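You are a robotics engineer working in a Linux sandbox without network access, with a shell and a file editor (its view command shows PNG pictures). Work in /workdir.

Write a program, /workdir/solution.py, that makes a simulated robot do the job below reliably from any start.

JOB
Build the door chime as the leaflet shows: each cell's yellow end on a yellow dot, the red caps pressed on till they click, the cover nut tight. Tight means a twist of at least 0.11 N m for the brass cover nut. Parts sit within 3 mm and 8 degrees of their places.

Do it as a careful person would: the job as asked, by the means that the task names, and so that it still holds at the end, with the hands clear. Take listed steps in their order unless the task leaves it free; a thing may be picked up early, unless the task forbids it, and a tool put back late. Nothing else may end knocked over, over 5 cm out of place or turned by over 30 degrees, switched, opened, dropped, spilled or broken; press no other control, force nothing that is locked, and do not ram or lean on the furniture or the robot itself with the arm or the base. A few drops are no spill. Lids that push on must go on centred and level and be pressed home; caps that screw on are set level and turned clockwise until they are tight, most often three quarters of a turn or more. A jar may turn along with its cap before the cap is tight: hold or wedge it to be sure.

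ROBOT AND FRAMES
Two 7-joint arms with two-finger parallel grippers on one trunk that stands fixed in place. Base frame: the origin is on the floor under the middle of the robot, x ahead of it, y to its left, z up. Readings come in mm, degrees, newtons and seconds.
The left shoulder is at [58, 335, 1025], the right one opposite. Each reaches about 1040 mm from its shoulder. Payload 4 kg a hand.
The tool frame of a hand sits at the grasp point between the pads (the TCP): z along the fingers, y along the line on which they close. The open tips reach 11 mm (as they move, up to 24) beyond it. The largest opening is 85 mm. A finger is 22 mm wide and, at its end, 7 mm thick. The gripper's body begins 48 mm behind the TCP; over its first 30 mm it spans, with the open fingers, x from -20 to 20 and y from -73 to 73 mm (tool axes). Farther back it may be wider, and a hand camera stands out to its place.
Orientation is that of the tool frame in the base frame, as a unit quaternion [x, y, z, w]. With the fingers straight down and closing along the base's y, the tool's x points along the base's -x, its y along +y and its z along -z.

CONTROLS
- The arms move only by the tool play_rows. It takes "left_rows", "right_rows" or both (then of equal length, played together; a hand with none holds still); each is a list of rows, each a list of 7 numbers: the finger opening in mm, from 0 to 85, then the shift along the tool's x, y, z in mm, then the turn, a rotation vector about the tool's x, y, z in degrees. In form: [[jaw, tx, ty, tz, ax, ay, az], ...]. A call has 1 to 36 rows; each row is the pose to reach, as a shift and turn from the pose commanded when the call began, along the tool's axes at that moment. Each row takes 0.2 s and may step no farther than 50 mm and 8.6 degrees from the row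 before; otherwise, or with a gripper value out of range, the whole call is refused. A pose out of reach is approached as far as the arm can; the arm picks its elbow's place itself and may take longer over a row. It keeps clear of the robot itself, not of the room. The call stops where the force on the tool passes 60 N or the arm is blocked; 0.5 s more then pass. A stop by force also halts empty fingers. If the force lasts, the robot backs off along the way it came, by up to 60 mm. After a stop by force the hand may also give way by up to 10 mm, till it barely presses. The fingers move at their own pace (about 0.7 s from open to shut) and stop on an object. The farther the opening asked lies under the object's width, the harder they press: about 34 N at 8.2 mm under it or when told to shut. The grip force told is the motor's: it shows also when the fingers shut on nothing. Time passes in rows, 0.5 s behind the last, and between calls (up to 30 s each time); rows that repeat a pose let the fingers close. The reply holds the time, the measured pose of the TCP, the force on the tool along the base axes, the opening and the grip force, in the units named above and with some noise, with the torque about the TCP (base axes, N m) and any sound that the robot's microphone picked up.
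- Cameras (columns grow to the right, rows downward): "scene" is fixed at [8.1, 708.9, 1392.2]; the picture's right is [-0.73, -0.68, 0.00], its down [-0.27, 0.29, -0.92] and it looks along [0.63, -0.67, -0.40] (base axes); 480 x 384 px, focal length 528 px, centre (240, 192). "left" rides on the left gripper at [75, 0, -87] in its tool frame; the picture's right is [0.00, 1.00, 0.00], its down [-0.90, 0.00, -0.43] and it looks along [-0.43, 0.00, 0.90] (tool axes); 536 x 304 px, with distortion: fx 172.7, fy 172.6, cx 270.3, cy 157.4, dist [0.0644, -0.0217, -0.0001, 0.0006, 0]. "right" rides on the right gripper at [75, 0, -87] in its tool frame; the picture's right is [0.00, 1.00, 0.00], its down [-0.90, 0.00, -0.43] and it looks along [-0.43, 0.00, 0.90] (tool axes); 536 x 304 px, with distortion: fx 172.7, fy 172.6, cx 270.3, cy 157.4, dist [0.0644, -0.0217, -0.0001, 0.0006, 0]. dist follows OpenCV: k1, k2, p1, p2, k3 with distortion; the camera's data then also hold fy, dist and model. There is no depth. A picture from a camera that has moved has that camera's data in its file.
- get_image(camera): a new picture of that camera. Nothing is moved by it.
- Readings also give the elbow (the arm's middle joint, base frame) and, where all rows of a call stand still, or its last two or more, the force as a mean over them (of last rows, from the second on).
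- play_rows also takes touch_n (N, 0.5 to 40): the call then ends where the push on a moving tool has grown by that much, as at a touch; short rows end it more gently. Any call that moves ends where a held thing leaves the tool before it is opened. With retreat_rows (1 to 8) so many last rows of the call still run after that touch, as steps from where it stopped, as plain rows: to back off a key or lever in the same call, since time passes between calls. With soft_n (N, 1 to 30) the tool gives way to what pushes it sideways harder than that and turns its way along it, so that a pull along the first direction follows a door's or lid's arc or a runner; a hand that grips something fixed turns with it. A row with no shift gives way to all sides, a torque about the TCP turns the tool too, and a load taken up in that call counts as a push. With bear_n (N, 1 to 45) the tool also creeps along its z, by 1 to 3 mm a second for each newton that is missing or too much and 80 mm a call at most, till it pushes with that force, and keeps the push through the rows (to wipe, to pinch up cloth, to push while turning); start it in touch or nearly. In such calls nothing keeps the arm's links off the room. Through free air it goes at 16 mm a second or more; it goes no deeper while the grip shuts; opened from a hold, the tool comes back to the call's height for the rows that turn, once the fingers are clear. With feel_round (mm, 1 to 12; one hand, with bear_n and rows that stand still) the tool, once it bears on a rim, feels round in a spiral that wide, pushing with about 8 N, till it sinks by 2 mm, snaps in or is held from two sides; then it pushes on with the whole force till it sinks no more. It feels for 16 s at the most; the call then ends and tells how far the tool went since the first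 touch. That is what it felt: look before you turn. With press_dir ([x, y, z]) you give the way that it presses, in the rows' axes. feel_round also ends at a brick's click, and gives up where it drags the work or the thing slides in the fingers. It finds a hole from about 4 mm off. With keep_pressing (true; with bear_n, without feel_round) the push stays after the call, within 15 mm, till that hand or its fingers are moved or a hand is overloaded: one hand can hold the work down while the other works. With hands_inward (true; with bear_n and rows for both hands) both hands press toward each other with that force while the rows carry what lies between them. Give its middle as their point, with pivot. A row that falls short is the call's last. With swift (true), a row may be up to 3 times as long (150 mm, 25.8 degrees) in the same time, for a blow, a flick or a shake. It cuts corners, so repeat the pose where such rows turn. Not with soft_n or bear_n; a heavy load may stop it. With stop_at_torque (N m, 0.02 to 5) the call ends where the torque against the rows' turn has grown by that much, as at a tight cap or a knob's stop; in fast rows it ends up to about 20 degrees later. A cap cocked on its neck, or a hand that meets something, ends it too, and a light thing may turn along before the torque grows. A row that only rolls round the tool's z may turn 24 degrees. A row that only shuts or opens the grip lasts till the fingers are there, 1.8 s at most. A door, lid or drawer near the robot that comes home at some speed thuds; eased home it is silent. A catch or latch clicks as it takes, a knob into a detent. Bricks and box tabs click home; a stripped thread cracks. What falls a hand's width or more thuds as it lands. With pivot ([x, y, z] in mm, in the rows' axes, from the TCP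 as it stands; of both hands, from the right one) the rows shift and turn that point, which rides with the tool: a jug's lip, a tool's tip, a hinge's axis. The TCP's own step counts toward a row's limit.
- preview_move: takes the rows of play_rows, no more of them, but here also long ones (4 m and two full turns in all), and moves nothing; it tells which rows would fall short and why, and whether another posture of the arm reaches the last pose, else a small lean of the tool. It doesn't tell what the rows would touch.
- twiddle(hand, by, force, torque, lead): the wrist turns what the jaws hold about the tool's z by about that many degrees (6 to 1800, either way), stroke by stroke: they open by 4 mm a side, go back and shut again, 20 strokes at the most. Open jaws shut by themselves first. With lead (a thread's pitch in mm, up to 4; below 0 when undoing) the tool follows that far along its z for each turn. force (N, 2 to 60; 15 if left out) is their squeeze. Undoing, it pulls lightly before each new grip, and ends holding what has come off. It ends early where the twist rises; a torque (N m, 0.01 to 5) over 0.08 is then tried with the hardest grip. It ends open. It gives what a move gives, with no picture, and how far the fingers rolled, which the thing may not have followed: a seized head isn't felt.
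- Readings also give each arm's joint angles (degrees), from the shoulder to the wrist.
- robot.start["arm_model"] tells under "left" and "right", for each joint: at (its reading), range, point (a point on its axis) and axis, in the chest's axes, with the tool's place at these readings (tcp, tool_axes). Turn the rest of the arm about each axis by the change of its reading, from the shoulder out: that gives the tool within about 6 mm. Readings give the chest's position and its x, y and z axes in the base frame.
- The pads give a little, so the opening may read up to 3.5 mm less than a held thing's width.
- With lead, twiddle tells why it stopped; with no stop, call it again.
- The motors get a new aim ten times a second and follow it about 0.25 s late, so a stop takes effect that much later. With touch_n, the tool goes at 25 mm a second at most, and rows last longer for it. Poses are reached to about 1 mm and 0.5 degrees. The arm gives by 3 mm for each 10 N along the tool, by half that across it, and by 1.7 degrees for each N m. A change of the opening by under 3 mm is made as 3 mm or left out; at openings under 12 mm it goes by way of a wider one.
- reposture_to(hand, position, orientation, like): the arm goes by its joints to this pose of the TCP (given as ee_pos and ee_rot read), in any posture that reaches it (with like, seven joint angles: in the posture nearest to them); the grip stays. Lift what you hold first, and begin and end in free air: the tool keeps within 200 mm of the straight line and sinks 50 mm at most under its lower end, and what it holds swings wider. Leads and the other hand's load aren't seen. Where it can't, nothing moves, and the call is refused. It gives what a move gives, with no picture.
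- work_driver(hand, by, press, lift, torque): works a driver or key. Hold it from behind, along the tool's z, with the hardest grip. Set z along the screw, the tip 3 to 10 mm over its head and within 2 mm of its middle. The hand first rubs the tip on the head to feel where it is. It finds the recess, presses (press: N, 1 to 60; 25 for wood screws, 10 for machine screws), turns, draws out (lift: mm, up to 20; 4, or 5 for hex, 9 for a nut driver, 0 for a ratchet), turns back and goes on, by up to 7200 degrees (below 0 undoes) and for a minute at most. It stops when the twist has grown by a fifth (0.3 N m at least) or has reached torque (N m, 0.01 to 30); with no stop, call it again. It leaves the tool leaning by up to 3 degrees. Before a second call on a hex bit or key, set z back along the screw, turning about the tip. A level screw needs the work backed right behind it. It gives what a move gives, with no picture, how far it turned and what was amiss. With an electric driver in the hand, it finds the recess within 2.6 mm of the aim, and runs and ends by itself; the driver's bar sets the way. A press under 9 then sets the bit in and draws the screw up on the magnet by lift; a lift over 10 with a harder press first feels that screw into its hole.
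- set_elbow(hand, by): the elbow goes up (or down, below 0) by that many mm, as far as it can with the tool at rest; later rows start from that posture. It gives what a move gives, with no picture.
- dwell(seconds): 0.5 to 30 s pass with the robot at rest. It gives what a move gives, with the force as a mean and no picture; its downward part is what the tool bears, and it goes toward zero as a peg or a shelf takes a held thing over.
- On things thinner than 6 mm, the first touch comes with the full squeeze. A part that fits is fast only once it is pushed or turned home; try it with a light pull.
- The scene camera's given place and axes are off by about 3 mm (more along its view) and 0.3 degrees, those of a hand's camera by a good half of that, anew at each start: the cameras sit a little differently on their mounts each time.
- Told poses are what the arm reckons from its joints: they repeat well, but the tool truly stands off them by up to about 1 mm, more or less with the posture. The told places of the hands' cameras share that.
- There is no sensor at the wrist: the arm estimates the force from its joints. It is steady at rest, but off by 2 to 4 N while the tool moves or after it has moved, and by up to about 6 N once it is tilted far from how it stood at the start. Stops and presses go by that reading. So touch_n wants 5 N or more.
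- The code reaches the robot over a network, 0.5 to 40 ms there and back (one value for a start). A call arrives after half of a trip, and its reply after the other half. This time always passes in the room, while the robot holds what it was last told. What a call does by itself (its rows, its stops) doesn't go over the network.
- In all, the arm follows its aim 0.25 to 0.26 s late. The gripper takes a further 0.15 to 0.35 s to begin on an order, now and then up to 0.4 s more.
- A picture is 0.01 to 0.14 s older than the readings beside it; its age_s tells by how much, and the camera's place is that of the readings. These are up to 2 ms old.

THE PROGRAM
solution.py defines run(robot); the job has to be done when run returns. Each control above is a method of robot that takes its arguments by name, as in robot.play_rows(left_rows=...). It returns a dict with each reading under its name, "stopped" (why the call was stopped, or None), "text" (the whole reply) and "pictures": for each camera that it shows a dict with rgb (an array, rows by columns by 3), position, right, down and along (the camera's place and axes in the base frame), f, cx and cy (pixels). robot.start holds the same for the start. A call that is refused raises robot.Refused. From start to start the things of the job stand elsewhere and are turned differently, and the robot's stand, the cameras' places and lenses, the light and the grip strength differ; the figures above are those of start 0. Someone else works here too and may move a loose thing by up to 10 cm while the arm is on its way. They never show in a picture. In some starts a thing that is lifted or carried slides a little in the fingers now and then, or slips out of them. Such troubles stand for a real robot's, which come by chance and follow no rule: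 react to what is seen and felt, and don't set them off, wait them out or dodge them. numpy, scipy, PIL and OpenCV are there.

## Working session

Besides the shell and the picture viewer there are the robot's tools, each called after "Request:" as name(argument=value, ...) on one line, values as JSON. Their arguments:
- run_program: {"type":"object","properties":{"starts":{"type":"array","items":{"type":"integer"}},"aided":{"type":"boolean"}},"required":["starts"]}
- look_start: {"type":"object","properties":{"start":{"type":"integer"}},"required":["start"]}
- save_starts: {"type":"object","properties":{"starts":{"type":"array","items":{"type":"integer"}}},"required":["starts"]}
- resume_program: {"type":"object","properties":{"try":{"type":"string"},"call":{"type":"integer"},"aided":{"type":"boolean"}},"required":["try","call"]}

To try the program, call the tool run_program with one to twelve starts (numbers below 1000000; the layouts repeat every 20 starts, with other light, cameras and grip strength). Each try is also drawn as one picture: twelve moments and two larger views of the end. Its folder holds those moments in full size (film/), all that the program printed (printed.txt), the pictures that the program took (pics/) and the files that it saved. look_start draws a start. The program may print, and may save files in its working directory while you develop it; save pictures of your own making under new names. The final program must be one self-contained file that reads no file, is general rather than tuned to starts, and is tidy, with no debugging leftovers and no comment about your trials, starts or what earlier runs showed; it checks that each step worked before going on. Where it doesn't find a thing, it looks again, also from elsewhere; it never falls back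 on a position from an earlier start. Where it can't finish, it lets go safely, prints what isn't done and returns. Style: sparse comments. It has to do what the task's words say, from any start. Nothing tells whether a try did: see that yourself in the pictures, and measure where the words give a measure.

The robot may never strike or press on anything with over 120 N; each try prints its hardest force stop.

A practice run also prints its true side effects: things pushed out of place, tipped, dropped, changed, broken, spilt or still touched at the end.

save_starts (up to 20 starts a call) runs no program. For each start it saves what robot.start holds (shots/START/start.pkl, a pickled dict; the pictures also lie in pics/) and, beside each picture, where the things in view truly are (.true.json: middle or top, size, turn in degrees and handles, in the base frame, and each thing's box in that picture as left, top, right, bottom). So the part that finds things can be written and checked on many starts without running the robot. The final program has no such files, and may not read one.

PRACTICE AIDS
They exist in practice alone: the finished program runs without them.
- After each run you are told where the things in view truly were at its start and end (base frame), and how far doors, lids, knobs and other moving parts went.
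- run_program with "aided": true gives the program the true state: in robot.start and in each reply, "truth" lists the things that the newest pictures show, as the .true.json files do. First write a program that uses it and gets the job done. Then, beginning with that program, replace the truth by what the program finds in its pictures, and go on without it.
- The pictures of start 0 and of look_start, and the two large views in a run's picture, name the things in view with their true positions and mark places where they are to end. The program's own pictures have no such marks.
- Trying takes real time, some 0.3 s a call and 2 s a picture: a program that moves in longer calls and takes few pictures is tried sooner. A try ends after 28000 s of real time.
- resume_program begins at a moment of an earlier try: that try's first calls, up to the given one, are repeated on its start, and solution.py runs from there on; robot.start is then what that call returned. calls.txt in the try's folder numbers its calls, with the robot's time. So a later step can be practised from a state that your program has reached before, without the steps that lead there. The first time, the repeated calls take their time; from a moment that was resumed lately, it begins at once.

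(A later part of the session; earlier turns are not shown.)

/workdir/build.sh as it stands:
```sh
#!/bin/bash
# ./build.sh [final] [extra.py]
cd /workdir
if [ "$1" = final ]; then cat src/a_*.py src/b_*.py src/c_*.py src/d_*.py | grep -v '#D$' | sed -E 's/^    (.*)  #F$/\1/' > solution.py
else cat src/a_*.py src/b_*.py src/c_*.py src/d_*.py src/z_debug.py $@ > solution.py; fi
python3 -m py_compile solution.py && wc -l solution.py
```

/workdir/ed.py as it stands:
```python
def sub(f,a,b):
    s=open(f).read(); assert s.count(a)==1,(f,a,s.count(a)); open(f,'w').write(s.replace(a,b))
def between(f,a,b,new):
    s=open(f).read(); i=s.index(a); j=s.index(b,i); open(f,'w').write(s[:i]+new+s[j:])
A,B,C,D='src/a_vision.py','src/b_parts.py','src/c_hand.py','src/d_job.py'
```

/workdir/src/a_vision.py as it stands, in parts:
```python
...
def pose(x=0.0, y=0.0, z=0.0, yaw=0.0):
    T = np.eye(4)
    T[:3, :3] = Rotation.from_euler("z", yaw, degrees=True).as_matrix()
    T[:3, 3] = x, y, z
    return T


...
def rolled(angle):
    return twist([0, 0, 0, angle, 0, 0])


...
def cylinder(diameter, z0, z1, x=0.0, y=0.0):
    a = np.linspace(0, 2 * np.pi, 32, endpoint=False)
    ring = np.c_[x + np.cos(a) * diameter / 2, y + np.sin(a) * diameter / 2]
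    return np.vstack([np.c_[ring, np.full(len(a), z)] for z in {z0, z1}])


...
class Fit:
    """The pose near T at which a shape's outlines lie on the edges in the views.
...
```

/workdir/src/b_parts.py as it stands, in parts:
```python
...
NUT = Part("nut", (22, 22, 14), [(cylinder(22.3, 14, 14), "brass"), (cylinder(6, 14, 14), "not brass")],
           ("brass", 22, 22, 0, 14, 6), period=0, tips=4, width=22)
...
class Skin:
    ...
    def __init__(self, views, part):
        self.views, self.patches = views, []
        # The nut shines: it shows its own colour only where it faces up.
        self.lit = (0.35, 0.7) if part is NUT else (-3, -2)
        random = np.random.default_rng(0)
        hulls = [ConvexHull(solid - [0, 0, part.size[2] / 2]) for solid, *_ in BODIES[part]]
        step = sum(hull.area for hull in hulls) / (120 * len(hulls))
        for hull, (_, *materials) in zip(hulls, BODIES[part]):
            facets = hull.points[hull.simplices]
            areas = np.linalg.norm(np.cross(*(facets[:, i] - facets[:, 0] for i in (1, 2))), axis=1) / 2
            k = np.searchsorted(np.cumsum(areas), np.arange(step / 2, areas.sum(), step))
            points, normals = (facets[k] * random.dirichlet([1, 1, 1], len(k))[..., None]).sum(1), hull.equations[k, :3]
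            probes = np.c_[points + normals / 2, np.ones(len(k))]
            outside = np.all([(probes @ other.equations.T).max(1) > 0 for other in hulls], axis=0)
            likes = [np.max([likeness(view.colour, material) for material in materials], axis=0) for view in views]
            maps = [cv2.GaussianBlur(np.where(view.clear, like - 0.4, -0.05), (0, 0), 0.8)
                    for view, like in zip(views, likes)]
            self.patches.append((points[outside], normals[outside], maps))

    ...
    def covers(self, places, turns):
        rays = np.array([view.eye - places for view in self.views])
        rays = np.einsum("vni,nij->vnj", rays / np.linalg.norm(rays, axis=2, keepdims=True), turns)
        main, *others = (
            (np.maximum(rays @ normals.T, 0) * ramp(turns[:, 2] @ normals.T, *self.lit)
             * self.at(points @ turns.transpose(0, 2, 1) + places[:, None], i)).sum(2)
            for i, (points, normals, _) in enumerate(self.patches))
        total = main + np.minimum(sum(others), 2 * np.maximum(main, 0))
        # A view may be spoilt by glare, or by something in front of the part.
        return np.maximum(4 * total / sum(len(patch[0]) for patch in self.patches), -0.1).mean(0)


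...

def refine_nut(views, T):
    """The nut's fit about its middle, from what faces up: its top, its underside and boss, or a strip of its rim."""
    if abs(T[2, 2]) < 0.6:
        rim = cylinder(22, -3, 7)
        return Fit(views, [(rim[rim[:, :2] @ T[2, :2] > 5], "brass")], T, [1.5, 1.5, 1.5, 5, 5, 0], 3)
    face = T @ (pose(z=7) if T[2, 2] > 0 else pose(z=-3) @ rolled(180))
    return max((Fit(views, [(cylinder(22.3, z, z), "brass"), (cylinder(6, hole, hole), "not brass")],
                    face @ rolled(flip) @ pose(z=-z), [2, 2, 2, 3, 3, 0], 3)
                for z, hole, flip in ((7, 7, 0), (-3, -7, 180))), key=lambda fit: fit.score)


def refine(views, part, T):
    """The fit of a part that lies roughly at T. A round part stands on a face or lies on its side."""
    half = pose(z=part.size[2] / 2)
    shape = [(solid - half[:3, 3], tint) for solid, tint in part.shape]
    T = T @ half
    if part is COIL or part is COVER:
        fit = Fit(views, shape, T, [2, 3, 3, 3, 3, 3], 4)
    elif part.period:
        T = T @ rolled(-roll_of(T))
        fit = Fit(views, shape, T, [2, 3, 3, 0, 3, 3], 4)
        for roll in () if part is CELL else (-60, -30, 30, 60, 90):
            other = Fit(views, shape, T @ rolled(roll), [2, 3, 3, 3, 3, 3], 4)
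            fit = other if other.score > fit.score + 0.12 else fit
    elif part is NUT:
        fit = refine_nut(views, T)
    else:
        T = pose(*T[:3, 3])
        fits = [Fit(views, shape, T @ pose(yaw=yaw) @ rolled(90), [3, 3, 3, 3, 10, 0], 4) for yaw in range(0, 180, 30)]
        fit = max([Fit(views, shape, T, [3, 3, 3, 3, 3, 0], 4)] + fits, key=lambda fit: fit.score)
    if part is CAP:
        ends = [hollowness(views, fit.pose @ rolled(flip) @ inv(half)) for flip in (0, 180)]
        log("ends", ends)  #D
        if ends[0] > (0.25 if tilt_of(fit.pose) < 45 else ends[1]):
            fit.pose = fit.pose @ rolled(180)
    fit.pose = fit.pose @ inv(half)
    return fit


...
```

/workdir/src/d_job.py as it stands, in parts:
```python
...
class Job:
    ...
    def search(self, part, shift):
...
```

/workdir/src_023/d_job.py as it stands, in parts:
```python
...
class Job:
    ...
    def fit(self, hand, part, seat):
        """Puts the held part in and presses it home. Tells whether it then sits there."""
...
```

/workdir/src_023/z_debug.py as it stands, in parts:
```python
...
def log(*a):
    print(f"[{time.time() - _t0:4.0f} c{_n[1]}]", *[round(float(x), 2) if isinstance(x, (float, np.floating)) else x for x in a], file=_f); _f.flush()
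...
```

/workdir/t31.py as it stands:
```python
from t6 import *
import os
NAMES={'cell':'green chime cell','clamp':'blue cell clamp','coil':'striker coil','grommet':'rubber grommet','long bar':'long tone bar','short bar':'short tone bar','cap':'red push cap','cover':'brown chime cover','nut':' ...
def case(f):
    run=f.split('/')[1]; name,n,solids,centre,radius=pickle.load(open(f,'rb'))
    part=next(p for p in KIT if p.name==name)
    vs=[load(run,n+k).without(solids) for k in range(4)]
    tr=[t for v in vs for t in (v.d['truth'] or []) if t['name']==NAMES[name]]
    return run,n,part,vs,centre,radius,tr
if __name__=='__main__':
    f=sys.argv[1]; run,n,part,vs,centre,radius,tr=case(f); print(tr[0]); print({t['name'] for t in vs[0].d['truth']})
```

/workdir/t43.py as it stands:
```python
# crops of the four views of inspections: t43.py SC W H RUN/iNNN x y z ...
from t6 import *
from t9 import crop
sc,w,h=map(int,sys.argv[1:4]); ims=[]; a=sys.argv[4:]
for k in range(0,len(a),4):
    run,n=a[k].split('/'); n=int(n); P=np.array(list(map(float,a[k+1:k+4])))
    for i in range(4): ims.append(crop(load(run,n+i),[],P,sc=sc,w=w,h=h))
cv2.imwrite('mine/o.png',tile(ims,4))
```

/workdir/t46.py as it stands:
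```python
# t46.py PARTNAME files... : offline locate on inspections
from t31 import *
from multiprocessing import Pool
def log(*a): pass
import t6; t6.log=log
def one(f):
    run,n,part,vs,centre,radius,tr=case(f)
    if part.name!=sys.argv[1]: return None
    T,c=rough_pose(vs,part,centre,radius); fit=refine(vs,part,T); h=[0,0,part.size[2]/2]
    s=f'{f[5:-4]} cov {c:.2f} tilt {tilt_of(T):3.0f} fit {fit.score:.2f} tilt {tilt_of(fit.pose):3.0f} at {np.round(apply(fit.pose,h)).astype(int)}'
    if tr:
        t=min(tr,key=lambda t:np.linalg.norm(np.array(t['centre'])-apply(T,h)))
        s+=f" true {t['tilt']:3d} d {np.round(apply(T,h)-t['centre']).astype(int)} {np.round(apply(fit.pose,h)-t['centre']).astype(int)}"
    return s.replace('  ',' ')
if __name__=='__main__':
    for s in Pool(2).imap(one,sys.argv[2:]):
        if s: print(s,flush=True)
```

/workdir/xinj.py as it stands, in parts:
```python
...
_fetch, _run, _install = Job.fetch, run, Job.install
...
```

```bash
cd /workdir; python3 - <<'E'
from ed import *
between(B,"def refine_nut(","def refine(views, part, T):",'''def refine_nut(views, T):
    """The nut's fit about its middle, from what faces up: its top, its underside and boss, or a strip of its rim."""
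    face = pose(*T[:3, 3] + [0, 0, 7 if abs(T[2, 2]) < 0.8 else 5 + 2 * T[2, 2]])
    fits = [Fit(views, [(cylinder(22.3, z, z), "brass"), (cylinder(6, hole, hole), "not brass")],
                face @ rolled(flip) @ pose(z=-z), [3, 3, 3, 3, 3, 0], 5) for z, hole, flip in ((7, 7, 0), (-3, -7, 180))]
    if abs(T[2, 2]) < 0.8:
        rim = cylinder(22, -3, 7)
        fits.append(Fit(views, [(rim[rim[:, :2] @ T[2, :2] > 5], "brass")], T, [1.5, 1.5, 1.5, 5, 5, 0], 3))
    return max(fits, key=lambda fit: fit.score)


''')
sub(B,'''        self.lit = (0.35, 0.7) if part is NUT else (-3, -2)
''','''        self.lit, self.gain = ((0.35, 0.7), 10) if part is NUT else ((-3, -2), 4)
''')
sub(B,"np.maximum(4 * total /","np.maximum(self.gain * total /")
E
python3 t46.py nut runs/024_start3/i{117,130,134,138,142,146,159,163,175,188,192,196,200,204}.pkl runs/024_start8/i118.pkl runs/023_start*/i{175,179,112}.pkl
cat > xnut.py <<'E'
_steps = Job.steps
Job.steps = lambda self: _steps(self)[-2:]
Job.tighten = lambda self, hand: None
LEFT = [4]
def fetch(self, part, seat):
    hand = _fetch(self, part, seat)
    if hand is not None:
        self.robot.job = self
        self.robot.arm = part is NUT and LEFT[0] > 0; LEFT[0] -= self.robot.arm
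    return hand
Job.fetch = fetch
E
./build.sh xinj.py xnut.py
```

```text
024_start3/i117 cov 0.38 tilt 95 fit 0.67 tilt 92 at [ 502 -156 963]
024_start3/i130 cov 0.47 tilt 92 fit 0.56 tilt 92 at [ 502 -158 963]
024_start3/i134 cov -0.17 tilt 70 fit 0.00 tilt  0 at [319 -69 949]
024_start3/i138 cov 0.19 tilt 91 fit 0.53 tilt 89 at [ 501 -158 963]
024_start3/i142 cov 0.30 tilt 95 fit 0.25 tilt 92 at [418 341 925]
024_start3/i146 cov -0.07 tilt 85 fit 0.17 tilt 85 at [ 526 -258 948]
024_start3/i159 cov 0.53 tilt 90 fit 0.68 tilt 88 at [ 501 -158 962]
024_start3/i163 cov -0.00 tilt 87 fit 0.49 tilt 83 at [ 502 -159 961]
024_start3/i175 cov -0.10 tilt 70 fit 0.12 tilt 70 at [ 525 -278 943]
024_start3/i188 cov 0.14 tilt 134 fit 0.17 tilt 134 at [ 484 -206 917]
024_start3/i192 cov -0.01 tilt 99 fit 0.16 tilt 100 at [412 299 955]
024_start3/i196 cov 0.46 tilt 89 fit 0.45 tilt 86 at [ 500 -157 962]
024_start3/i200 cov 0.48 tilt 17 fit 0.17 tilt  3 at [423 338 926]
024_start3/i204 cov -0.02 tilt 102 fit 0.37 tilt  4 at [ 500 -156 960]
024_start8/i118 cov 0.20 tilt 178 fit 0.47 tilt 179 at [ 461 -158 912]
023_start3/i175 cov 0.73 tilt  2 fit 0.88 tilt  1 at [ 514 -176 959]
023_start3/i179 cov 0.56 tilt 178 fit 0.91 tilt  1 at [ 514 -176 959]
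023_start6/i112 cov 0.26 tilt 46 fit 0.45 tilt  1 at [347 -32 914]
1659 solution.py
```

Request:
run_program(starts=[1,2,5,7,10,11,13,16], aided=true)

```text
start 1: the program ran to its end; ended at 724 s after 357 calls; force stops 0; side effects: ch long on the floor; picture: runs/025_start1/film.png
truly, at the start (base frame, mm): rubber grommet middle [442.0, 126.0, 910.0], turned -56.0 degrees; green chime cell middle [519.0, 209.0, 917.0], turned -91.0 degrees; rubber grommet middle [368.0, 5.0, 910.0], turned -29.0 degrees; green chime cell middle [518.0, 164.0, 917.0], turned -91.0 degrees; rubber grommet middle [386.0, 97.0, 910.0], turned 101.0 degrees; green chime cell middle [518.0, 119.0, 917.0], turned -91.0 degrees; rubber grommet middle [379.0, 158.0, 910.0], turned 21.0 degrees; green chime cell middle [517.0, 74.0, 917.0], turned -91.0 degrees; long tone bar middle [496.0, -344.0, 919.0], turned -94.0 degrees; short tone bar middle [445.0, -341.0, 919.0], turned -94.0 degrees; blue cell clamp middle [397.0, -338.0, 921.0], turned -94.0 degrees; striker coil middle [560.0, -252.0, 920.0], turned 41.0 degrees; brown chime cover middle [683.0, -333.0, 930.0], turned -89.0 degrees; red push cap middle [384.0, -31.0, 911.0], turned -37.0 degrees; red push cap middle [486.0, 273.0, 911.0], turned -145.0 degrees; red push cap middle [457.0, 77.0, 911.0], turned -60.0 degrees
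truly, at the end (base frame, mm): rubber grommet middle [442.0, 126.0, 910.0], turned -56.0 degrees; green chime cell middle [519.0, 209.0, 917.0], turned -91.0 degrees; rubber grommet middle [368.0, 5.0, 910.0], turned -29.0 degrees; green chime cell middle [518.0, 164.0, 917.0], turned -91.0 degrees; rubber grommet middle [386.0, 97.0, 910.0], turned 101.0 degrees; green chime cell middle [518.0, 119.0, 917.0], turned -91.0 degrees; rubber grommet middle [379.0, 158.0, 910.0], turned 21.0 degrees; green chime cell middle [517.0, 74.0, 917.0], turned -91.0 degrees; long tone bar middle [221.0, -270.0, 2.0], turned -101.0 degrees; short tone bar middle [445.0, -341.0, 919.0], turned -94.0 degrees; blue cell clamp middle [397.0, -338.0, 921.0], turned -94.0 degrees; striker coil middle [560.0, -252.0, 920.0], turned 41.0 degrees; brown chime cover middle [472.0, -85.0, 938.0], turned -90.0 degrees; red push cap middle [384.0, -31.0, 911.0], turned -37.0 degrees; red push cap middle [486.0, 273.0, 911.0], turned -145.0 degrees; red push cap middle [457.0, 77.0, 911.0], turned -60.0 degrees
Stopped: no nut was found. Not done: fit 1 x long bar, fit 1 x short bar, fit 1 x clamp, fit 1 x coil, fit 4 x cell, fit 4 x cap, fit 4 x grommet, fit 1 x nut, tighten the nut.

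start 2: the program ran to its end; ended at 764 s after 366 calls; force stops 0; side effects: none; picture: runs/025_start2/film.png
truly, at the start (base frame, mm): rubber grommet middle [408.0, 123.0, 910.0], turned 49.0 degrees; green chime cell middle [476.0, 204.0, 917.0], turned -80.0 degrees; rubber grommet middle [441.0, 258.0, 910.0], turned 112.0 degrees; green chime cell middle [484.0, 159.0, 917.0], turned -80.0 degrees; rubber grommet middle [367.0, -54.0, 910.0], turned -108.0 degrees; green chime cell middle [492.0, 115.0, 917.0], turned -80.0 degrees; rubber grommet middle [384.0, -174.0, 910.0], turned -119.0 degrees; green chime cell middle [500.0, 71.0, 917.0], turned -80.0 degrees; long tone bar middle [517.0, -323.0, 919.0], turned -85.0 degrees; short tone bar middle [466.0, -327.0, 919.0], turned -85.0 degrees; blue cell clamp middle [418.0, -331.0, 921.0], turned -85.0 degrees; striker coil middle [569.0, -354.0, 920.0], turned -4.0 degrees; brown chime cover middle [676.0, -343.0, 930.0], turned -84.0 degrees; red push cap middle [574.0, 292.0, 911.0], turned -98.0 degrees; red push cap middle [387.0, 39.0, 911.0], turned -4.0 degrees; red push cap middle [409.0, 160.0, 911.0], turned 31.0 degrees
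truly, at the end (base frame, mm): rubber grommet middle [408.0, 123.0, 910.0], turned 49.0 degrees; green chime cell middle [476.0, 204.0, 917.0], turned -80.0 degrees; rubber grommet middle [441.0, 258.0, 910.0], turned 112.0 degrees; green chime cell middle [484.0, 159.0, 917.0], turned -80.0 degrees; rubber grommet middle [367.0, -54.0, 910.0], turned -108.0 degrees; green chime cell middle [492.0, 115.0, 917.0], turned -80.0 degrees; rubber grommet middle [384.0, -174.0, 910.0], turned -119.0 degrees; green chime cell middle [500.0, 71.0, 917.0], turned -80.0 degrees; long tone bar middle [518.0, -321.0, 919.0], turned -86.0 degrees; short tone bar middle [466.0, -326.0, 919.0], turned -85.0 degrees; blue cell clamp middle [418.0, -331.0, 921.0], turned -85.0 degrees; striker coil middle [569.0, -354.0, 920.0], turned -4.0 degrees; brown chime cover middle [473.0, -86.0, 938.0], turned -90.0 degrees; red push cap middle [574.0, 292.0, 911.0], turned -98.0 degrees; red push cap middle [387.0, 39.0, 911.0], turned -4.0 degrees; red push cap middle [409.0, 160.0, 911.0], turned 31.0 degrees
Stopped: no nut was found. Not done: fit 1 x long bar, fit 1 x short bar, fit 1 x clamp, fit 1 x coil, fit 4 x cell, fit 4 x cap, fit 4 x grommet, fit 1 x nut, tighten the nut.

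start 5: the program ran to its end; ended at 847 s after 404 calls; force stops 0; side effects: ch long on the floor; ch short on the floor; picture: runs/025_start5/film.png
truly, at the start (base frame, mm): rubber grommet middle [371.0, 249.0, 910.0], turned -113.0 degrees; green chime cell middle [476.0, 217.0, 917.0], turned -90.0 degrees; rubber grommet middle [328.0, -148.0, 910.0], turned 48.0 degrees; green chime cell middle [476.0, 172.0, 917.0], turned -90.0 degrees; rubber grommet middle [397.0, 79.0, 910.0], turned -170.0 degrees; green chime cell middle [476.0, 127.0, 917.0], turned -90.0 degrees; rubber grommet middle [343.0, 62.0, 910.0], turned 178.0 degrees; green chime cell middle [476.0, 82.0, 917.0], turned -90.0 degrees; long tone bar middle [452.0, -333.0, 919.0], turned -85.0 degrees; short tone bar middle [401.0, -338.0, 919.0], turned -85.0 degrees; blue cell clamp middle [353.0, -342.0, 921.0], turned -85.0 degrees; striker coil middle [515.0, -272.0, 920.0], turned -167.0 degrees; brown chime cover middle [633.0, -325.0, 930.0], turned -90.0 degrees; red push cap middle [379.0, 185.0, 911.0], turned 94.0 degrees; red push cap middle [337.0, 278.0, 911.0], turned 169.0 degrees; red push cap middle [327.0, -224.0, 911.0], turned 5.0 degrees
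truly, at the end (base frame, mm): rubber grommet middle [371.0, 249.0, 910.0], turned -113.0 degrees; green chime cell middle [476.0, 217.0, 917.0], turned -90.0 degrees; green chime cell middle [476.0, 172.0, 917.0], turned -90.0 degrees; rubber grommet middle [377.0, 151.0, 910.0], turned 149.0 degrees; green chime cell middle [476.0, 127.0, 917.0], turned -90.0 degrees; rubber grommet middle [343.0, 62.0, 910.0], turned 178.0 degrees; green chime cell middle [476.0, 82.0, 917.0], turned -90.0 degrees; long tone bar middle [195.0, 236.0, 28.0], turned -158.0 degrees; blue cell clamp middle [356.0, -343.0, 921.0], turned -84.0 degrees; striker coil middle [543.0, -280.0, 920.0], turned 137.0 degrees; brown chime cover middle [423.0, -85.0, 938.0], turned -90.0 degrees; red push cap middle [379.0, 185.0, 911.0], turned 94.0 degrees; red push cap middle [337.0, 278.0, 911.0], turned 169.0 degrees; red push cap middle [327.0, -224.0, 911.0], turned 5.0 degrees; red push cap middle [391.0, -232.0, 911.0], turned 160.0 degrees; brass cover nut middle [355.0, 107.0, 916.0], turned -91.0 degrees
truly, parts that move: guide book drawer slides from 0 (shut) to 275 (open) mm: 0 at the start, 0 to 0 on the way, 0 at the end
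Stopped: no nut was found. Not done: fit 1 x long bar, fit 1 x short bar, fit 1 x clamp, fit 1 x coil, fit 4 x cell, fit 4 x cap, fit 4 x grommet, fit 1 x nut, tighten the nut.

start 7: the program ran to its end; ended at 826 s after 425 calls; force stops 0; side effects: ch long on the floor; ch short on the floor; picture: runs/025_start7/film.png
truly, at the start (base frame, mm): rubber grommet middle [680.0, 399.0, 910.0], turned 91.0 degrees; green chime cell middle [576.0, 318.0, 917.0], turned -90.0 degrees; rubber grommet middle [609.0, 371.0, 910.0], turned 14.0 degrees; green chime cell middle [576.0, 273.0, 917.0], turned -90.0 degrees; rubber grommet middle [428.0, 1.0, 910.0], turned 174.0 degrees; green chime cell middle [576.0, 228.0, 917.0], turned -90.0 degrees; rubber grommet middle [527.0, 368.0, 910.0], turned -160.0 degrees; green chime cell middle [576.0, 183.0, 917.0], turned -90.0 degrees; long tone bar middle [543.0, -215.0, 919.0], turned -96.0 degrees; short tone bar middle [492.0, -210.0, 919.0], turned -96.0 degrees; blue cell clamp middle [444.0, -205.0, 921.0], turned -96.0 degrees; striker coil middle [600.0, -275.0, 920.0], turned -5.0 degrees; brown chime cover middle [733.0, -225.0, 930.0], turned -90.0 degrees; red push cap middle [507.0, 245.0, 911.0], turned 133.0 degrees; red push cap middle [437.0, 285.0, 911.0], turned 131.0 degrees; red push cap middle [620.0, 429.0, 911.0], turned 155.0 degrees
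truly, at the end (base frame, mm): rubber grommet middle [680.0, 399.0, 910.0], turned 91.0 degrees; green chime cell middle [576.0, 318.0, 917.0], turned -90.0 degrees; rubber grommet middle [609.0, 371.0, 910.0], turned 14.0 degrees; green chime cell middle [576.0, 273.0, 917.0], turned -90.0 degrees; rubber grommet middle [428.0, 1.0, 910.0], turned 174.0 degrees; green chime cell middle [576.0, 228.0, 917.0], turned -90.0 degrees; rubber grommet middle [527.0, 368.0, 910.0], turned -160.0 degrees; green chime cell middle [576.0, 183.0, 917.0], turned -90.0 degrees; long tone bar middle [361.0, 106.0, 2.0], turned -179.0 degrees; short tone bar middle [217.0, 220.0, 2.0], turned -162.0 degrees; blue cell clamp middle [430.0, -207.0, 918.0], turned -76.0 degrees; striker coil middle [600.0, -275.0, 920.0], turned -5.0 degrees; brown chime cover middle [523.0, 17.0, 938.0], turned -90.0 degrees; red push cap middle [507.0, 245.0, 911.0], turned 133.0 degrees; red push cap middle [437.0, 285.0, 911.0], turned 131.0 degrees; red push cap middle [620.0, 429.0, 911.0], turned 155.0 degrees
The chime is built.

start 10: the program ran to its end; ended at 809 s after 395 calls; force stops 0; side effects: none; picture: runs/025_start10/film.png
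truly, at the start (base frame, mm): rubber grommet middle [500.0, 172.0, 910.0], turned 26.0 degrees; green chime cell middle [564.0, 295.0, 917.0], turned -86.0 degrees; rubber grommet middle [660.0, 356.0, 910.0], turned -59.0 degrees; green chime cell middle [567.0, 250.0, 917.0], turned -86.0 degrees; rubber grommet middle [452.0, 318.0, 910.0], turned -78.0 degrees; green chime cell middle [571.0, 205.0, 917.0], turned -86.0 degrees; rubber grommet middle [507.0, 307.0, 910.0], turned 108.0 degrees; green chime cell middle [574.0, 160.0, 917.0], turned -86.0 degrees; long tone bar middle [547.0, -270.0, 919.0], turned -86.0 degrees; short tone bar middle [496.0, -274.0, 919.0], turned -86.0 degrees; blue cell clamp middle [448.0, -277.0, 921.0], turned -86.0 degrees; striker coil middle [619.0, -249.0, 920.0], turned 35.0 degrees; brown chime cover middle [733.0, -275.0, 930.0], turned -90.0 degrees; red push cap middle [484.0, 266.0, 911.0], turned 41.0 degrees; red push cap middle [426.0, 67.0, 911.0], turned 76.0 degrees; red push cap middle [652.0, 314.0, 911.0], turned -161.0 degrees
truly, at the end (base frame, mm): rubber grommet middle [500.0, 172.0, 910.0], turned 26.0 degrees; green chime cell middle [564.0, 295.0, 917.0], turned -86.0 degrees; rubber grommet middle [660.0, 356.0, 910.0], turned -59.0 degrees; green chime cell middle [567.0, 250.0, 917.0], turned -86.0 degrees; rubber grommet middle [452.0, 318.0, 910.0], turned -78.0 degrees; green chime cell middle [571.0, 205.0, 917.0], turned -86.0 degrees; rubber grommet middle [507.0, 307.0, 910.0], turned 108.0 degrees; green chime cell middle [574.0, 160.0, 917.0], turned -86.0 degrees; long tone bar middle [533.0, -281.0, 919.0], turned -76.0 degrees; short tone bar middle [493.0, -268.0, 919.0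], turned -81.0 degrees; blue cell clamp middle [446.0, -276.0, 921.0], turned -81.0 degrees; striker coil middle [619.0, -249.0, 920.0], turned 35.0 degrees; brown chime cover middle [524.0, -36.0, 938.0], turned -90.0 degrees; red push cap middle [484.0, 266.0, 911.0], turned 41.0 degrees; red push cap middle [426.0, 67.0, 911.0], turned 76.0 degrees; red push cap middle [652.0, 314.0, 911.0], turned -161.0 degrees
Stopped: no nut was found. Not done: fit 1 x long bar, fit 1 x short bar, fit 1 x clamp, fit 1 x coil, fit 4 x cell, fit 4 x cap, fit 4 x grommet, fit 1 x nut, tighten the nut.

start 11: the program ran to its end; ended at 956 s after 457 calls; force stops 0; side effects: none; picture: runs/025_start11/film.png
truly, at the start (base frame, mm): rubber grommet middle [451.0, 228.0, 910.0], turned 153.0 degrees; green chime cell middle [521.0, 253.0, 917.0], turned -89.0 degrees; rubber grommet middle [467.0, 68.0, 910.0], turned -175.0 degrees; green chime cell middle [522.0, 208.0, 917.0], turned -89.0 degrees; rubber grommet middle [432.0, 148.0, 910.0], turned -123.0 degrees; green chime cell middle [523.0, 163.0, 917.0], turned -89.0 degrees; rubber grommet middle [396.0, 115.0, 910.0], turned -51.0 degrees; green chime cell middle [524.0, 118.0, 917.0], turned -89.0 degrees; long tone bar middle [487.0, -347.0, 919.0], turned -95.0 degrees; short tone bar middle [437.0, -342.0, 919.0], turned -95.0 degrees; blue cell clamp middle [389.0, -338.0, 921.0], turned -95.0 degrees; striker coil middle [570.0, -272.0, 920.0], turned -123.0 degrees; brown chime cover middle [684.0, -337.0, 930.0], turned -89.0 degrees; red push cap middle [423.0, 64.0, 911.0], turned 159.0 degrees; red push cap middle [372.0, 271.0, 911.0], turned -27.0 degrees; red push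 cap middle [357.0, 22.0, 911.0], turned -86.0 degrees
truly, at the end (base frame, mm): rubber grommet middle [451.0, 228.0, 910.0], turned 153.0 degrees; green chime cell middle [521.0, 253.0, 917.0], turned -89.0 degrees; rubber grommet middle [467.0, 68.0, 910.0], turned -175.0 degrees; green chime cell middle [522.0, 208.0, 917.0], turned -89.0 degrees; rubber grommet middle [432.0, 148.0, 910.0], turned -123.0 degrees; green chime cell middle [523.0, 163.0, 917.0], turned -89.0 degrees; rubber grommet middle [400.0, 105.0, 910.0], turned -31.0 degrees; green chime cell middle [524.0, 118.0, 917.0], turned -89.0 degrees; long tone bar middle [364.0, 211.0, 907.0], turned -73.0 degrees; short tone bar middle [418.0, 129.0, 907.0], turned -73.0 degrees; blue cell clamp middle [390.0, -338.0, 921.0], turned -96.0 degrees; striker coil middle [572.0, -273.0, 920.0], turned -125.0 degrees; brown chime cover middle [472.0, -85.0, 938.0], turned -90.0 degrees; red push cap middle [425.0, 44.0, 911.0], turned 159.0 degrees; red push cap middle [372.0, 271.0, 911.0], turned -27.0 degrees; red push cap middle [357.0, 22.0, 911.0], turned -86.0 degrees
Stopped: no nut was found. Not done: fit 1 x long bar, fit 1 x short bar, fit 1 x clamp, fit 1 x coil, fit 4 x cell, fit 4 x cap, fit 4 x grommet, fit 1 x nut, tighten the nut.

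start 13: the program ran to its end; ended at 503 s after 287 calls; force stops 0; side effects: none; picture: runs/025_start13/film.png
truly, at the start (base frame, mm): rubber grommet middle [656.0, 364.0, 910.0], turned 104.0 degrees; green chime cell middle [612.0, 317.0, 917.0], turned -89.0 degrees; rubber grommet middle [483.0, -129.0, 910.0], turned -63.0 degrees; green chime cell middle [613.0, 272.0, 917.0], turned -89.0 degrees; rubber grommet middle [499.0, 317.0, 910.0], turned -85.0 degrees; green chime cell middle [615.0, 227.0, 917.0], turned -89.0 degrees; rubber grommet middle [515.0, 227.0, 910.0], turned -136.0 degrees; green chime cell middle [616.0, 182.0, 917.0], turned -89.0 degrees; long tone bar middle [601.0, -305.0, 919.0], turned -93.0 degrees; short tone bar middle [550.0, -302.0, 919.0], turned -93.0 degrees; blue cell clamp middle [502.0, -300.0, 921.0], turned -93.0 degrees; striker coil middle [663.0, -251.0, 920.0], turned 172.0 degrees; brown chime cover middle [783.0, -275.0, 930.0], turned -90.0 degrees; red push cap middle [529.0, 139.0, 911.0], turned 107.0 degrees; red push cap middle [504.0, 178.0, 911.0], turned -76.0 degrees; red push cap middle [476.0, 113.0, 911.0], turned -91.0 degrees
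truly, at the end (base frame, mm): rubber grommet middle [656.0, 364.0, 910.0], turned 104.0 degrees; green chime cell middle [612.0, 317.0, 917.0], turned -89.0 degrees; rubber grommet middle [483.0, -129.0, 910.0], turned -63.0 degrees; green chime cell middle [613.0, 272.0, 917.0], turned -89.0 degrees; rubber grommet middle [499.0, 317.0, 910.0], turned -85.0 degrees; green chime cell middle [615.0, 227.0, 917.0], turned -89.0 degrees; rubber grommet middle [515.0, 227.0, 910.0], turned -136.0 degrees; green chime cell middle [616.0, 182.0, 917.0], turned -89.0 degrees; long tone bar middle [601.0, -299.0, 919.0], turned -95.0 degrees; short tone bar middle [550.0, -303.0, 919.0], turned -93.0 degrees; blue cell clamp middle [502.0, -300.0, 921.0], turned -93.0 degrees; striker coil middle [663.0, -251.0, 920.0], turned 172.0 degrees; brown chime cover middle [573.0, -36.0, 938.0], turned -90.0 degrees; red push cap middle [529.0, 139.0, 911.0], turned 107.0 degrees; red push cap middle [504.0, 178.0, 911.0], turned -76.0 degrees; red push cap middle [476.0, 113.0, 911.0], turned -91.0 degrees
The chime is built.

start 16: the program ran to its end; ended at 743 s after 373 calls; force stops 0; side effects: ks bolt was pushed out of place; picture: runs/025_start16/film.png
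truly, at the start (base frame, mm): rubber grommet middle [377.0, 100.0, 910.0], turned -35.0 degrees; green chime cell middle [513.0, 218.0, 917.0], turned -91.0 degrees; rubber grommet middle [493.0, 274.0, 910.0], turned 16.0 degrees; green chime cell middle [513.0, 173.0, 917.0], turned -91.0 degrees; rubber grommet middle [375.0, -25.0, 910.0], turned -157.0 degrees; green chime cell middle [512.0, 128.0, 917.0], turned -91.0 degrees; rubber grommet middle [596.0, 309.0, 910.0], turned 63.0 degrees; green chime cell middle [511.0, 83.0, 917.0], turned -91.0 degrees; long tone bar middle [492.0, -345.0, 919.0], turned -81.0 degrees; short tone bar middle [442.0, -353.0, 919.0], turned -81.0 degrees; blue cell clamp middle [395.0, -361.0, 921.0], turned -81.0 degrees; striker coil middle [552.0, -367.0, 920.0], turned -6.0 degrees; brown chime cover middle [683.0, -325.0, 930.0], turned -90.0 degrees; red push cap middle [440.0, 113.0, 911.0], turned 115.0 degrees; red push cap middle [453.0, 59.0, 911.0], turned -25.0 degrees; red push cap middle [444.0, 146.0, 911.0], turned -8.0 degrees
truly, at the end (base frame, mm): rubber grommet middle [377.0, 100.0, 910.0], turned -35.0 degrees; green chime cell middle [513.0, 218.0, 917.0], turned -91.0 degrees; rubber grommet middle [493.0, 274.0, 910.0], turned 16.0 degrees; green chime cell middle [513.0, 173.0, 917.0], turned -91.0 degrees; rubber grommet middle [375.0, -25.0, 910.0], turned -157.0 degrees; green chime cell middle [512.0, 128.0, 917.0], turned -91.0 degrees; rubber grommet middle [596.0, 309.0, 910.0], turned 63.0 degrees; green chime cell middle [511.0, 83.0, 917.0], turned -91.0 degrees; long tone bar middle [492.0, -345.0, 919.0], turned -81.0 degrees; short tone bar middle [442.0, -353.0, 919.0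], turned -81.0 degrees; blue cell clamp middle [395.0, -361.0, 921.0], turned -81.0 degrees; striker coil middle [552.0, -367.0, 920.0], turned -6.0 degrees; brown chime cover middle [473.0, -85.0, 938.0], turned -90.0 degrees; red push cap middle [440.0, 113.0, 911.0], turned 115.0 degrees; red push cap middle [453.0, 59.0, 911.0], turned -25.0 degrees; red push cap middle [444.0, 146.0, 911.0], turned -8.0 degrees
Stopped: no nut was found. Not done: fit 1 x long bar, fit 1 x short bar, fit 1 x clamp, fit 1 x coil, fit 4 x cell, fit 4 x cap, fit 4 x grommet, fit 1 x nut, tighten the nut.
```

```bash
cd /workdir; cat > rc2.sh <<'E'
#!/bin/bash
# rc2.sh RUN [n] : terse recovery story
grep -E "\] (INJECT|SLIPPED|NOT |not seen|RETRIEVE|NUDGE|located|stock nut|DOWN nut)|passed its limit|blocked|thud" runs/$1/log.txt | sed -E 's/^\[ *[0-9]+ (c[0-9]+)\] /\1 /; s/ +/ /g; s/\[ /[/g; s/ \]/]/g; s/err \[[^]]*\]//; s/([0-9]{2})\.[0-9]+/\1/g; s/located [a-z]+( bar)?/loc/; s/(RETRIEVE) [a-z]+( bar)? ([0-9.]+) ([0-9.]+) [0-9.]+ ([-0-9.]+) [-0-9.]+ [0-9.]+ ([0-9.]+) .*/R \3 w\4 t\5 tip\6/; s/INJECT/\nINJ/; s/.*thud.*/THUD/; s/.*SLIPPED.*//' | grep -v '^$' | head -${2:-60} | cut -c1-100 | tr '\n' '|' | sed 's/|INJ/\nINJ/g'; echo
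E
chmod +x rc2.sh; for s in 1 2 10 11 13 16; do echo "== $s"; ./rc2.sh 025_start$s 40; done
```

```text
== 1
c51 stock nut [([448, -457], [0.8, 0.8])]|c80 
INJ nut [187 7.64 99]|c91 loc 1.3 0.27 52 [501 -272 917] 179|c91 loc 1.15 0.26 46 [449 -274 916] 178|c91 loc 0.68 0.23 23 [499 -310 914] 1.28|c91 loc 0.45 0.29 26 [446 -321 917] 178|c102 stock nut []|c112 stock nut []|c121 loc 0.44 0.18 17 [500 -273 915] 177|c121 loc 0.33 0.27 12 [466 -261 951] 39|c121 loc 0.21 0.28 24 [530 73 911] 3.97|c121 loc 0.11 0.16 15 [436 -258. 939] 178|c129 loc 0.75 0.19 35 [530 74 911] 2.26|c129 loc 0.51 0.16 26 [531 119 911] 2.5|c129 loc 0.47 0.17 25 [530 161 911] 1.25|c129 loc 0.29 0.55 35 [533 210 914] 53|c137 loc 0.85 0.21 36 [531 166 914] 178|c137 loc 0.74 0.22 38 [531 211 915] 178|c147 loc 1.29 0.27 48 [449 -275 916] 178|c147 loc 1.26 0.25 44 [447 -319 917] 178|c147 loc 1.3 0.21 40 [444 -355 918] 178|c147 loc 1.24 0.21 38 [498 -309 912] 1.36|c157 loc 0.87 0.21 38 [533 165 909] 3.21|c157 loc 0.81 0.19 33 [532 208 910] 178|c157 loc 0.59 0.21 30 [531 117 906] 2.48|c157 loc 0.42 0.25 29 [530 76 910] 4.05|c167 loc 1.27 0.37 28 [491 -428 914.] 44|c175 loc 1.24 0.28 50 [441. -406 912] 1.76|c175 loc 1.23 0.43 31 [491 -429 913] 45|c175 R 1.17 w22 t4.0 tip0.0|c188 loc 1.26 0.39 29 [491 -428 913] 43|c188 R 3.55 w22 t4.0 tip0.0|THUD|c206 loc 1.26 0.21 38 [449 -282 913] 1.09|c206 loc 1.12 0.21 37 [445 -350 912] 1.41|c206 loc 0.89 0.22 30 [447 -316 911] 1.61|c206 loc 0.53 0.24 22 [441 -392 917] 177|c217 stock nut []|c226 stock nut []|
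== 2
c47 stock nut [([564, -229], [0.8, 0.8, 0.9])]|c76 
INJ nut [84 43 99]|c85 loc 1.32 0.18 32 [510 -249 913] 0.33|c85 loc 1.27 0.24 44 [513 -289 914] 2.05|c85 loc 1.26 0.22 41 [461 -273 918] 178|c85 loc 0.6 0.24 23 [464 -300 918] 178|c95 stock nut []|c104 stock nut []|c112 loc 0.49 0.23 21 [511 -253 916] 179|c112 loc 0.52 0.78 110 [527 -170 958] 2.81|c122 loc 1.32 0.22 40 [511 -251 917] 179|c122 loc 0.51 0.53 88 [527 -171 962] 178|c122 R 14 w22 t8.5 tip73|c137 loc 1.3 0.22 39 [511 -252 913] 1.44|c137 loc 1.3 0.21 39 [513 -292 917] 178|c137 loc 1.14 0.38 73 [461 -288 913] 2.14|c145 loc 1.27 0.25 44 [467 -354 913] 1.05|c145 loc 1.19 0.18 32 [517 -338 913] 1.04|c145 loc 1.05 0.17 27 [516 -309 916] 179|c145 loc 0.93 0.22 38 [461 -261 918] 179|c153 loc 0.81 0.2 36 [514 71 917] 177|c153 loc 0.63 0.25 45 [506 116 912] 2.95|c153 loc 0.59 0.2 26 [489 206 913] 177|c153 loc 0.43 0.2 28 [499 160 914] 177|c161 loc 1.27 0.22 39 [464 -307 916] 178|c161 loc 1.15 0.22 37 [513 -288 916] 178|c161 loc 1.15 0.22 38 [511 -254 917] 179|c161 loc 1.1 0.25 17 [462 -276 915] 46|c170 loc 0.84 0.17 30 [497 163 915] 178|c170 loc 0.76 0.18 30 [505 118 910] 2.54|c170 loc 0.66 0.21 36 [489 206 911] 1.6|c170 loc 0.47 0.24 27 [513 70 912] 177|c180 loc 1.25 0.32 25 [524 -408 914] 46|c188 loc 1.19 0.22 38 [471 -393 917] 179|c188 loc 0.94 0.28 20 [524 -407 915] 43|c188 loc 0.87 0.15 27 [520 -364 913] 0.58|c188 loc 0.89 0.19 33 [468 -347 917] 179|c198 stock nut []|c207 stock nut []|
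== 10
c47 stock nut [([603, -364], [0.9, 0.9, 0.9])]|c75 
INJ nut [327 44 99]|c84 loc 1.28 0.16 29 [548 -309 917] 179|c84 loc 1.28 0.2 36 [551 -353 913] 1.99|c84 loc 1.23 0.18 32 [545 -274 916] 179|c84 loc 1.15 0.31 25 [498 -342 915] 45|c92 loc 1.16 0.3 23 [552 -355 913] 43|c92 R 0.62 w22 t4.0 tip0.0|c106 loc 0.92 0.3 53 [551 -354 915] 179|c106 loc 0.91 0.17 31 [542 -268 915] 179|c106 loc 0.89 0.17 31 [546 -305 917] 179|c106 loc 0.76 0.3 24 [501 -337 914] 42|c106 R 0.48 w22 t4.0 tip0.0|c120 loc 1.16 0.35 27 [554 -354 913] 45|c120 R 2.95 w22 t4.0 tip0.0|c134 loc 0.91 0.29 52 [551 -354 912] 1.48|c134 loc 0.91 0.18 32 [542 -269 913] 0.83|c134 loc 0.88 0.15 26 [545 -301 917] 179|c134 loc 0.78 0.26 46 [502 -336 911] 0.71|c145 stock nut []|c154 stock nut []|c162 loc 0.5 0.22 20 [536 -200 914] 1.56|c162 loc 0.47 0.22 20 [485 -214 914] 0.98|c162 loc 0.25 0.15 15 [512 -203 957] 179|c162 loc 0.1 0.08 7 [548 -212 943] 179|c170 loc 0.5 0.15 21 [588 159 911] 1.29|c170 loc 0.45 0.26 35 [581 251 918] 174|c170 loc 0.44 0.19 26 [584 205 913] 1.66|c179 loc 1.26 0.18 33 [539 -235 916.] 179|c179 loc 1.26 0.22 42 [496 -295 917] 178|c179 loc 1.26 0.2 35 [491 -258 916] 179|c179 loc 1.26 0.18 32 [543 -267 912] 0.8|c189 loc 0.78 0.15 26 [580 250 913] 178|c189 loc 0.76 0.18 33 [578 293 911] 0.98|c189 loc 0.77 0.21 38 [588 161 910] 4.13|c189 loc 0.64 0.22 32 [584 205 917] 178|c199 loc 1.23 0.35 27 [553 -354 914] 44|c207 loc 1.17 0.25 45 [502 -336 912] 1.01|c207 loc 0.99 0.34 24 [553 -354 913] 44|
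== 11
c49 stock nut [([556, -379], [0.8, 0.9, 0.8, 0.8])]|c77 
INJ nut [175 43 99]|c86 loc 1.28 0.2 36 [491 -272 916] 177|c86 loc 0.91 0.19 26 [442 -280 917] 179|c86 loc 0.54 0.21 19 [489 -312 916] 178|c86 loc 0.59 0.64 96 [534 -241 911] 178|c94 loc 1.21 0.2 37 [489 -311 913] 1.08|c94 loc 1.14 0.25 43 [491 -278 912] 0.97|c94 loc 0.57 0.57 99 [535 -240 907] 1.96|c94 R 1.5 w22 t4.0 tip0.0|c111 loc 0.52 0.17 30 [538 117 911] 2.13|c111 loc 0.33 0.26 21 [539 163 914] 98|c111 loc 0.15 0.72 126 [378 65 910] 177|c111 R 1.18 w22 t4.0 tip73|c131 loc 0.13 0.31 28 [367 64 919] 69|c131 loc 0.52 0.15 26 [536 117 912] 2.17|c131 loc 0.38 0.18 26 [536 161 910] 3.23|c142 stock nut []|c151 stock nut []|c159 loc 0.47 0.37 13 [489 -273 919] 46|c169 loc 1.24 0.19 35 [486 -346 916] 178|c169 loc 1.16 0.17 30 [435 -342 911] 1.11|c169 loc 1.16 0.18 31 [489 -314 911] 0.6|c169 loc 0.89 0.19 34 [491 -265 915] 1.25|c177 loc 0.43 0.16 22 [535 160 912] 0.82|c177 loc 0.47 0.15 23 [537 116 911] 1.53|c177 loc 0.39 0.21 25 [534 210 906] 2.93|c177 loc 0.13 0.41 37 [369 62 917] 67|c185 loc 1.3 0.19 33 [442 -280 916] 179|c185 loc 1.26 0.23 43 [438 -315 916] 179|c185 loc 1.26 0.15 29 [434 -359 913] 0.97|c185 loc 1.26 0.19 34 [491 -271 913] 0.41|c195 loc 0.73 0.22 38 [535 162 914] 178|c195 loc 0.65 0.22 35 [534 207 915] 179|c195 loc 0.62 0.22 37 [534 252 912] 1.66|c195 loc 0.53 0.33 46 [536 118 908] 2.07|c203 loc 0.74 0.24 41 [537 120 910] 1.52|c203 loc 0.65 0.2 36 [537 163 916] 177|c212 loc 1.31 0.28 49 [429 -408 916] 176|
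== 13
c47 stock nut [([674, -366], [0.9, 0.8, 0.8])]|c77 
INJ nut [179 43 100]|c86 loc 1.28 0.21 13 [602 -225 917] 45|c86 loc 0.99 0.78 139 [616 -190 912] 1.24|c94 loc 1.26 0.27 48 [604 -230 917] 179|c94 loc 1.31 0.22 40 [601 -270 918] 178|c94 loc 0.9 0.29 20 [555 -244 915] 45|c94 loc 0.75 0.61 107 [616 -190 911] 0.93|c100 
INJ nut [77 42 100]|c109 loc 0.72 0.76 115 [615 -112 959] 0.87|c117 loc 0.77 0.65 128 [614 -112 959] 1.72|c117 R 22 w22 t11 tip0.0|c134 loc 1.3 0.27 21 [552 -244 917] 43|c134 loc 1.16 0.26 48 [607 -216 917] 179|c134 loc 1.08 0.26 39 [550 -275 912] 0.88|c134 loc 1.01 0.23 37 [548 -328 913] 0.63|c146 stock nut [([478, -184], [0.9, 0.6])]|c153 
INJ nut [115 -56 100]|c162 loc 0.47 0.23 21 [607 -228 917] 177|c162 loc 0.39 0.74 100 [517 -140 959] 1.34|c170 loc 0.89 0.7 141 [517 -140 959] 1.72|c170 R 22 w22 t11 tip0.0|c189 loc 1.32 0.22 40 [551 -242 914] 0.86|c189 loc 1.17 0.2 35 [607 -221 912] 0.45|c189 loc 1.04 0.31 46 [550 -275 918.] 179|c197 loc 1.26 0.27 48 [547 -328 914] 0.59|c197 loc 1.21 0.22 38 [596 -336 918] 178|c197 loc 1.18 0.26 46 [600 -299 913] 0.86|c197 loc 0.95 0.21 38 [551 -239 917] 0.45|c207 stock nut [([477, -185], [0.8])]|c213 
INJ nut [85 -37 99]|c222 loc 0.37 0.77 109 [542 -122 959] 1.38|c230 loc 0.82 0.62 125 [542 -123 959] 1.96|c230 R 22 w22 t11 tip0.0|c247 loc 1.3 0.22 40 [551 -244 917] 179|c247 loc 1.16 0.28 50 [608 -216 917] 178|
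== 16
c50 stock nut [([586, -435], [1.0, 0.9, 1.0])]|c79 
INJ nut [190 42 99]|c88 loc 1.28 0.2 16 [479 -272 918] 45|c88 loc 0.83 0.8 147 [512 -277 911] 0.63|c96 loc 1.17 0.2 35 [491 -342 916] 179|c96 loc 1.14 0.21 35 [486 -308 912] 1.24|c96 loc 0.66 0.9 158 [512 -276 911] 1.05|c102 
INJ nut [109 41 99]|c111 loc 0.59 0.91 157 [511 -187 958] 0.19|c119 loc 0.58 0.91 182 [511 -187 958] 0.72|c119 R 25 w22 t11 tip0.0|c136 loc 1.28 0.19 34 [432 -296 916] 179|c136 loc 1.21 0.15 27 [479 -270 912] 0.34|c136 loc 0.93 0.23 34 [437 -326 912] 1.63|c136 loc 0.92 0.25 37 [445 -378 917] 179|c148 stock nut [([376, -234], [0.9, 0.8])]|c154 
INJ nut [43 1.44 99]|c163 loc 0.78 0.89 180 [478 -123 958] 0.83|c163 R 25 w22 t11 tip0.0|c181 loc 1.28 0.21 37 [432 -293 912] 1.07|c181 loc 1.21 0.17 30 [479 -271 917] 179|c181 loc 0.97 0.22 33 [445 -379 916] 178|c181 loc 0.96 0.26 38 [437 -326 912] 0.33|c192 stock nut [([377, -235], [0.9])]|c198 
INJ nut [130 -75 100.]|c207 loc 1.04 0.21 32 [478 -268 916] 178|c207 loc 0.47 0.2 18 [432 -297 918] 178|c207 loc 0.43 0.15 14 [486 -314 912] 1.05|c207 loc 0.28 0.47 37 [393 -225 915] 85|c215 loc 1.31 0.2 35 [432 -296 916] 179|c215 loc 0.3 0.07 14 [438 -284 973] 177|c215 loc 0.32 0.49 43 [395 -225 915] 68|c215 R 45 w14 t4.0 tip0.0|c228 loc 1.31 0.22 39 [432 -296 916] 178|c228 loc 1.14 0.27 47 [478 -262 916] 178|c228 loc 1.03 0.14 22 [444 -368 914] 0.87|
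```

```bash
cd /workdir; grep -E "\] (located|RETR)" runs/025_start16/log.txt | awk '$3=="RETRIEVE" || ($5>0.1 && $6>0.3)' | sed -E 's/ +/ /g' | tail -12 | cut -c1-120; cat > t47.py <<'E'
# true-looking nut cases of run 025 -> list
import glob,re
for f in sorted(glob.glob('runs/025*/log.txt')):
    last=0
    for l in open(f):
        m=re.search(r'view (\d+)',l)
        if m: last=int(m[1])
        m=re.search(r'located nut (\S+) (\S+) (\d+) \[(.*)\] (\S+)',l)
        if m and float(m[2])>0.4 and int(m[3])>36: print(f[5:-8]+f'/{last-3}',' '.join(str(round(float(x))) for x in m[4].split()),'#',m[1],m[2],m[3],round(float(m[5])))
E
python3 t47.py
```

```text
[ 829 c346] located nut 0.64 0.21 38 [527.24 173.45 913.78] 2.71
[ 830 c346] located nut 0.59 0.21 40 [527.89 218. 913.38] 2.78
[ 832 c346] located nut 0.44 0.15 23 [526.46 129.34 913.71] 2.41
[ 833 c346] located nut 0.35 0.39 32 [399.46 188.51 924.95] 46.35
[ 863 c361] located nut 0.63 0.21 38 [526.89 173.51 918.11] 177.64
[ 865 c361] located nut 0.53 0.18 19 [531.04 217.33 913.25] 87.36
[ 868 c361] located nut 0.44 0.15 23 [526.63 129.24 914.2 ] 1.54
[ 872 c361] located nut 0.38 0.16 22 [526.3 83.22 910.03] 2.69
[ 894 c371] located nut 1.22 0.22 39 [ 446.2 -379.1 913.65] 0.33
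[ 896 c371] located nut 1.2 0.19 33 [ 495.36 -366.71 916.87] 179.18
[ 898 c371] located nut 1.1 0.21 34 [ 440.33 -344.26 917.41] 179.57
[ 899 c371] located nut 0.97 0.2 29 [ 452.63 -418.49 917.91] 179.65
025_start1/81 475 -282 910 # 0.26 0.41 59 2
025_start1/85 477 -281 913 # 0.35 0.43 65 1
025_start1/119 477 -281 913 # 0.35 0.44 65 1
025_start1/124 448 -301 912 # 0.96 0.41 72 1
025_start10/105 546 -336 912 # 0.82 0.49 82 0
025_start10/110 546 -336 912 # 0.83 0.42 69 1
025_start11/23 535 -241 912 # 0.59 0.64 96 179
025_start11/27 535 -241 908 # 0.57 0.57 99 2
025_start11/31 379 66 911 # 0.15 0.72 126 178
025_start11/56 369 63 918 # 0.13 0.41 37 67
025_start13/24 617 -190 912 # 0.99 0.78 139 1
025_start13/28 616 -191 912 # 0.75 0.61 107 1
025_start13/33 615 -112 960 # 0.72 0.76 115 1
025_start13/37 615 -113 960 # 0.77 0.65 128 2
025_start13/51 518 -140 960 # 0.39 0.74 100 1
025_start13/55 518 -140 959 # 0.89 0.7 141 2
025_start13/73 542 -123 959 # 0.37 0.77 109 1
025_start13/77 542 -123 959 # 0.82 0.62 125 2
025_start16/23 512 -277 911 # 0.83 0.8 147 1
025_start16/27 513 -277 911 # 0.66 0.9 158 1
025_start16/32 511 -188 959 # 0.59 0.91 157 0
025_start16/36 512 -188 959 # 0.58 0.91 182 1
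025_start16/50 478 -123 959 # 0.78 0.89 180 1
025_start16/64 393 -226 915 # 0.28 0.47 37 86
025_start16/68 395 -226 915 # 0.32 0.49 43 69
025_start16/101 424 342 926 # 0.26 0.45 45 90
025_start2/36 527 -171 959 # 0.52 0.78 110 3
025_start2/40 528 -172 963 # 0.51 0.53 88 178
025_start2/101 522 -379 913 # 0.84 0.43 66 1
025_start2/122 506 118 915 # 0.42 0.56 43 59
025_start2/138 424 342 922 # 0.2 0.44 43 75
025_start5/81 456 -230 916 # 0.37 0.51 41 84
025_start5/101 356 107 916 # 0.47 0.45 41 72
025_start7/23 633 -127 911 # 0.56 0.73 108 1
025_start7/27 633 -127 911 # 0.91 0.83 147 2
025_start7/62 629 -221 915 # 0.43 0.49 48 84
025_start7/66 460 -178 912 # 0.63 0.71 70 2
025_start7/86 499 -273 912 # 0.72 0.42 74 1
025_start7/117 530 -32 963 # 0.53 0.5 62 86
025_start7/121 530 -29 962 # 0.35 0.56 64 81
025_start7/125 428 -72 911 # 0.41 0.69 121 2
```

```bash
cd /workdir; python3 t43.py 4 34 26 025_start11/27 535 -241 911  025_start11/56 369 63 916 025_start16/68 395 -226 915 025_start2/40 527 -171 959 025_start16/101 424 342 922 025_start7/121 530 -30 962
```

```text
(no output)
```

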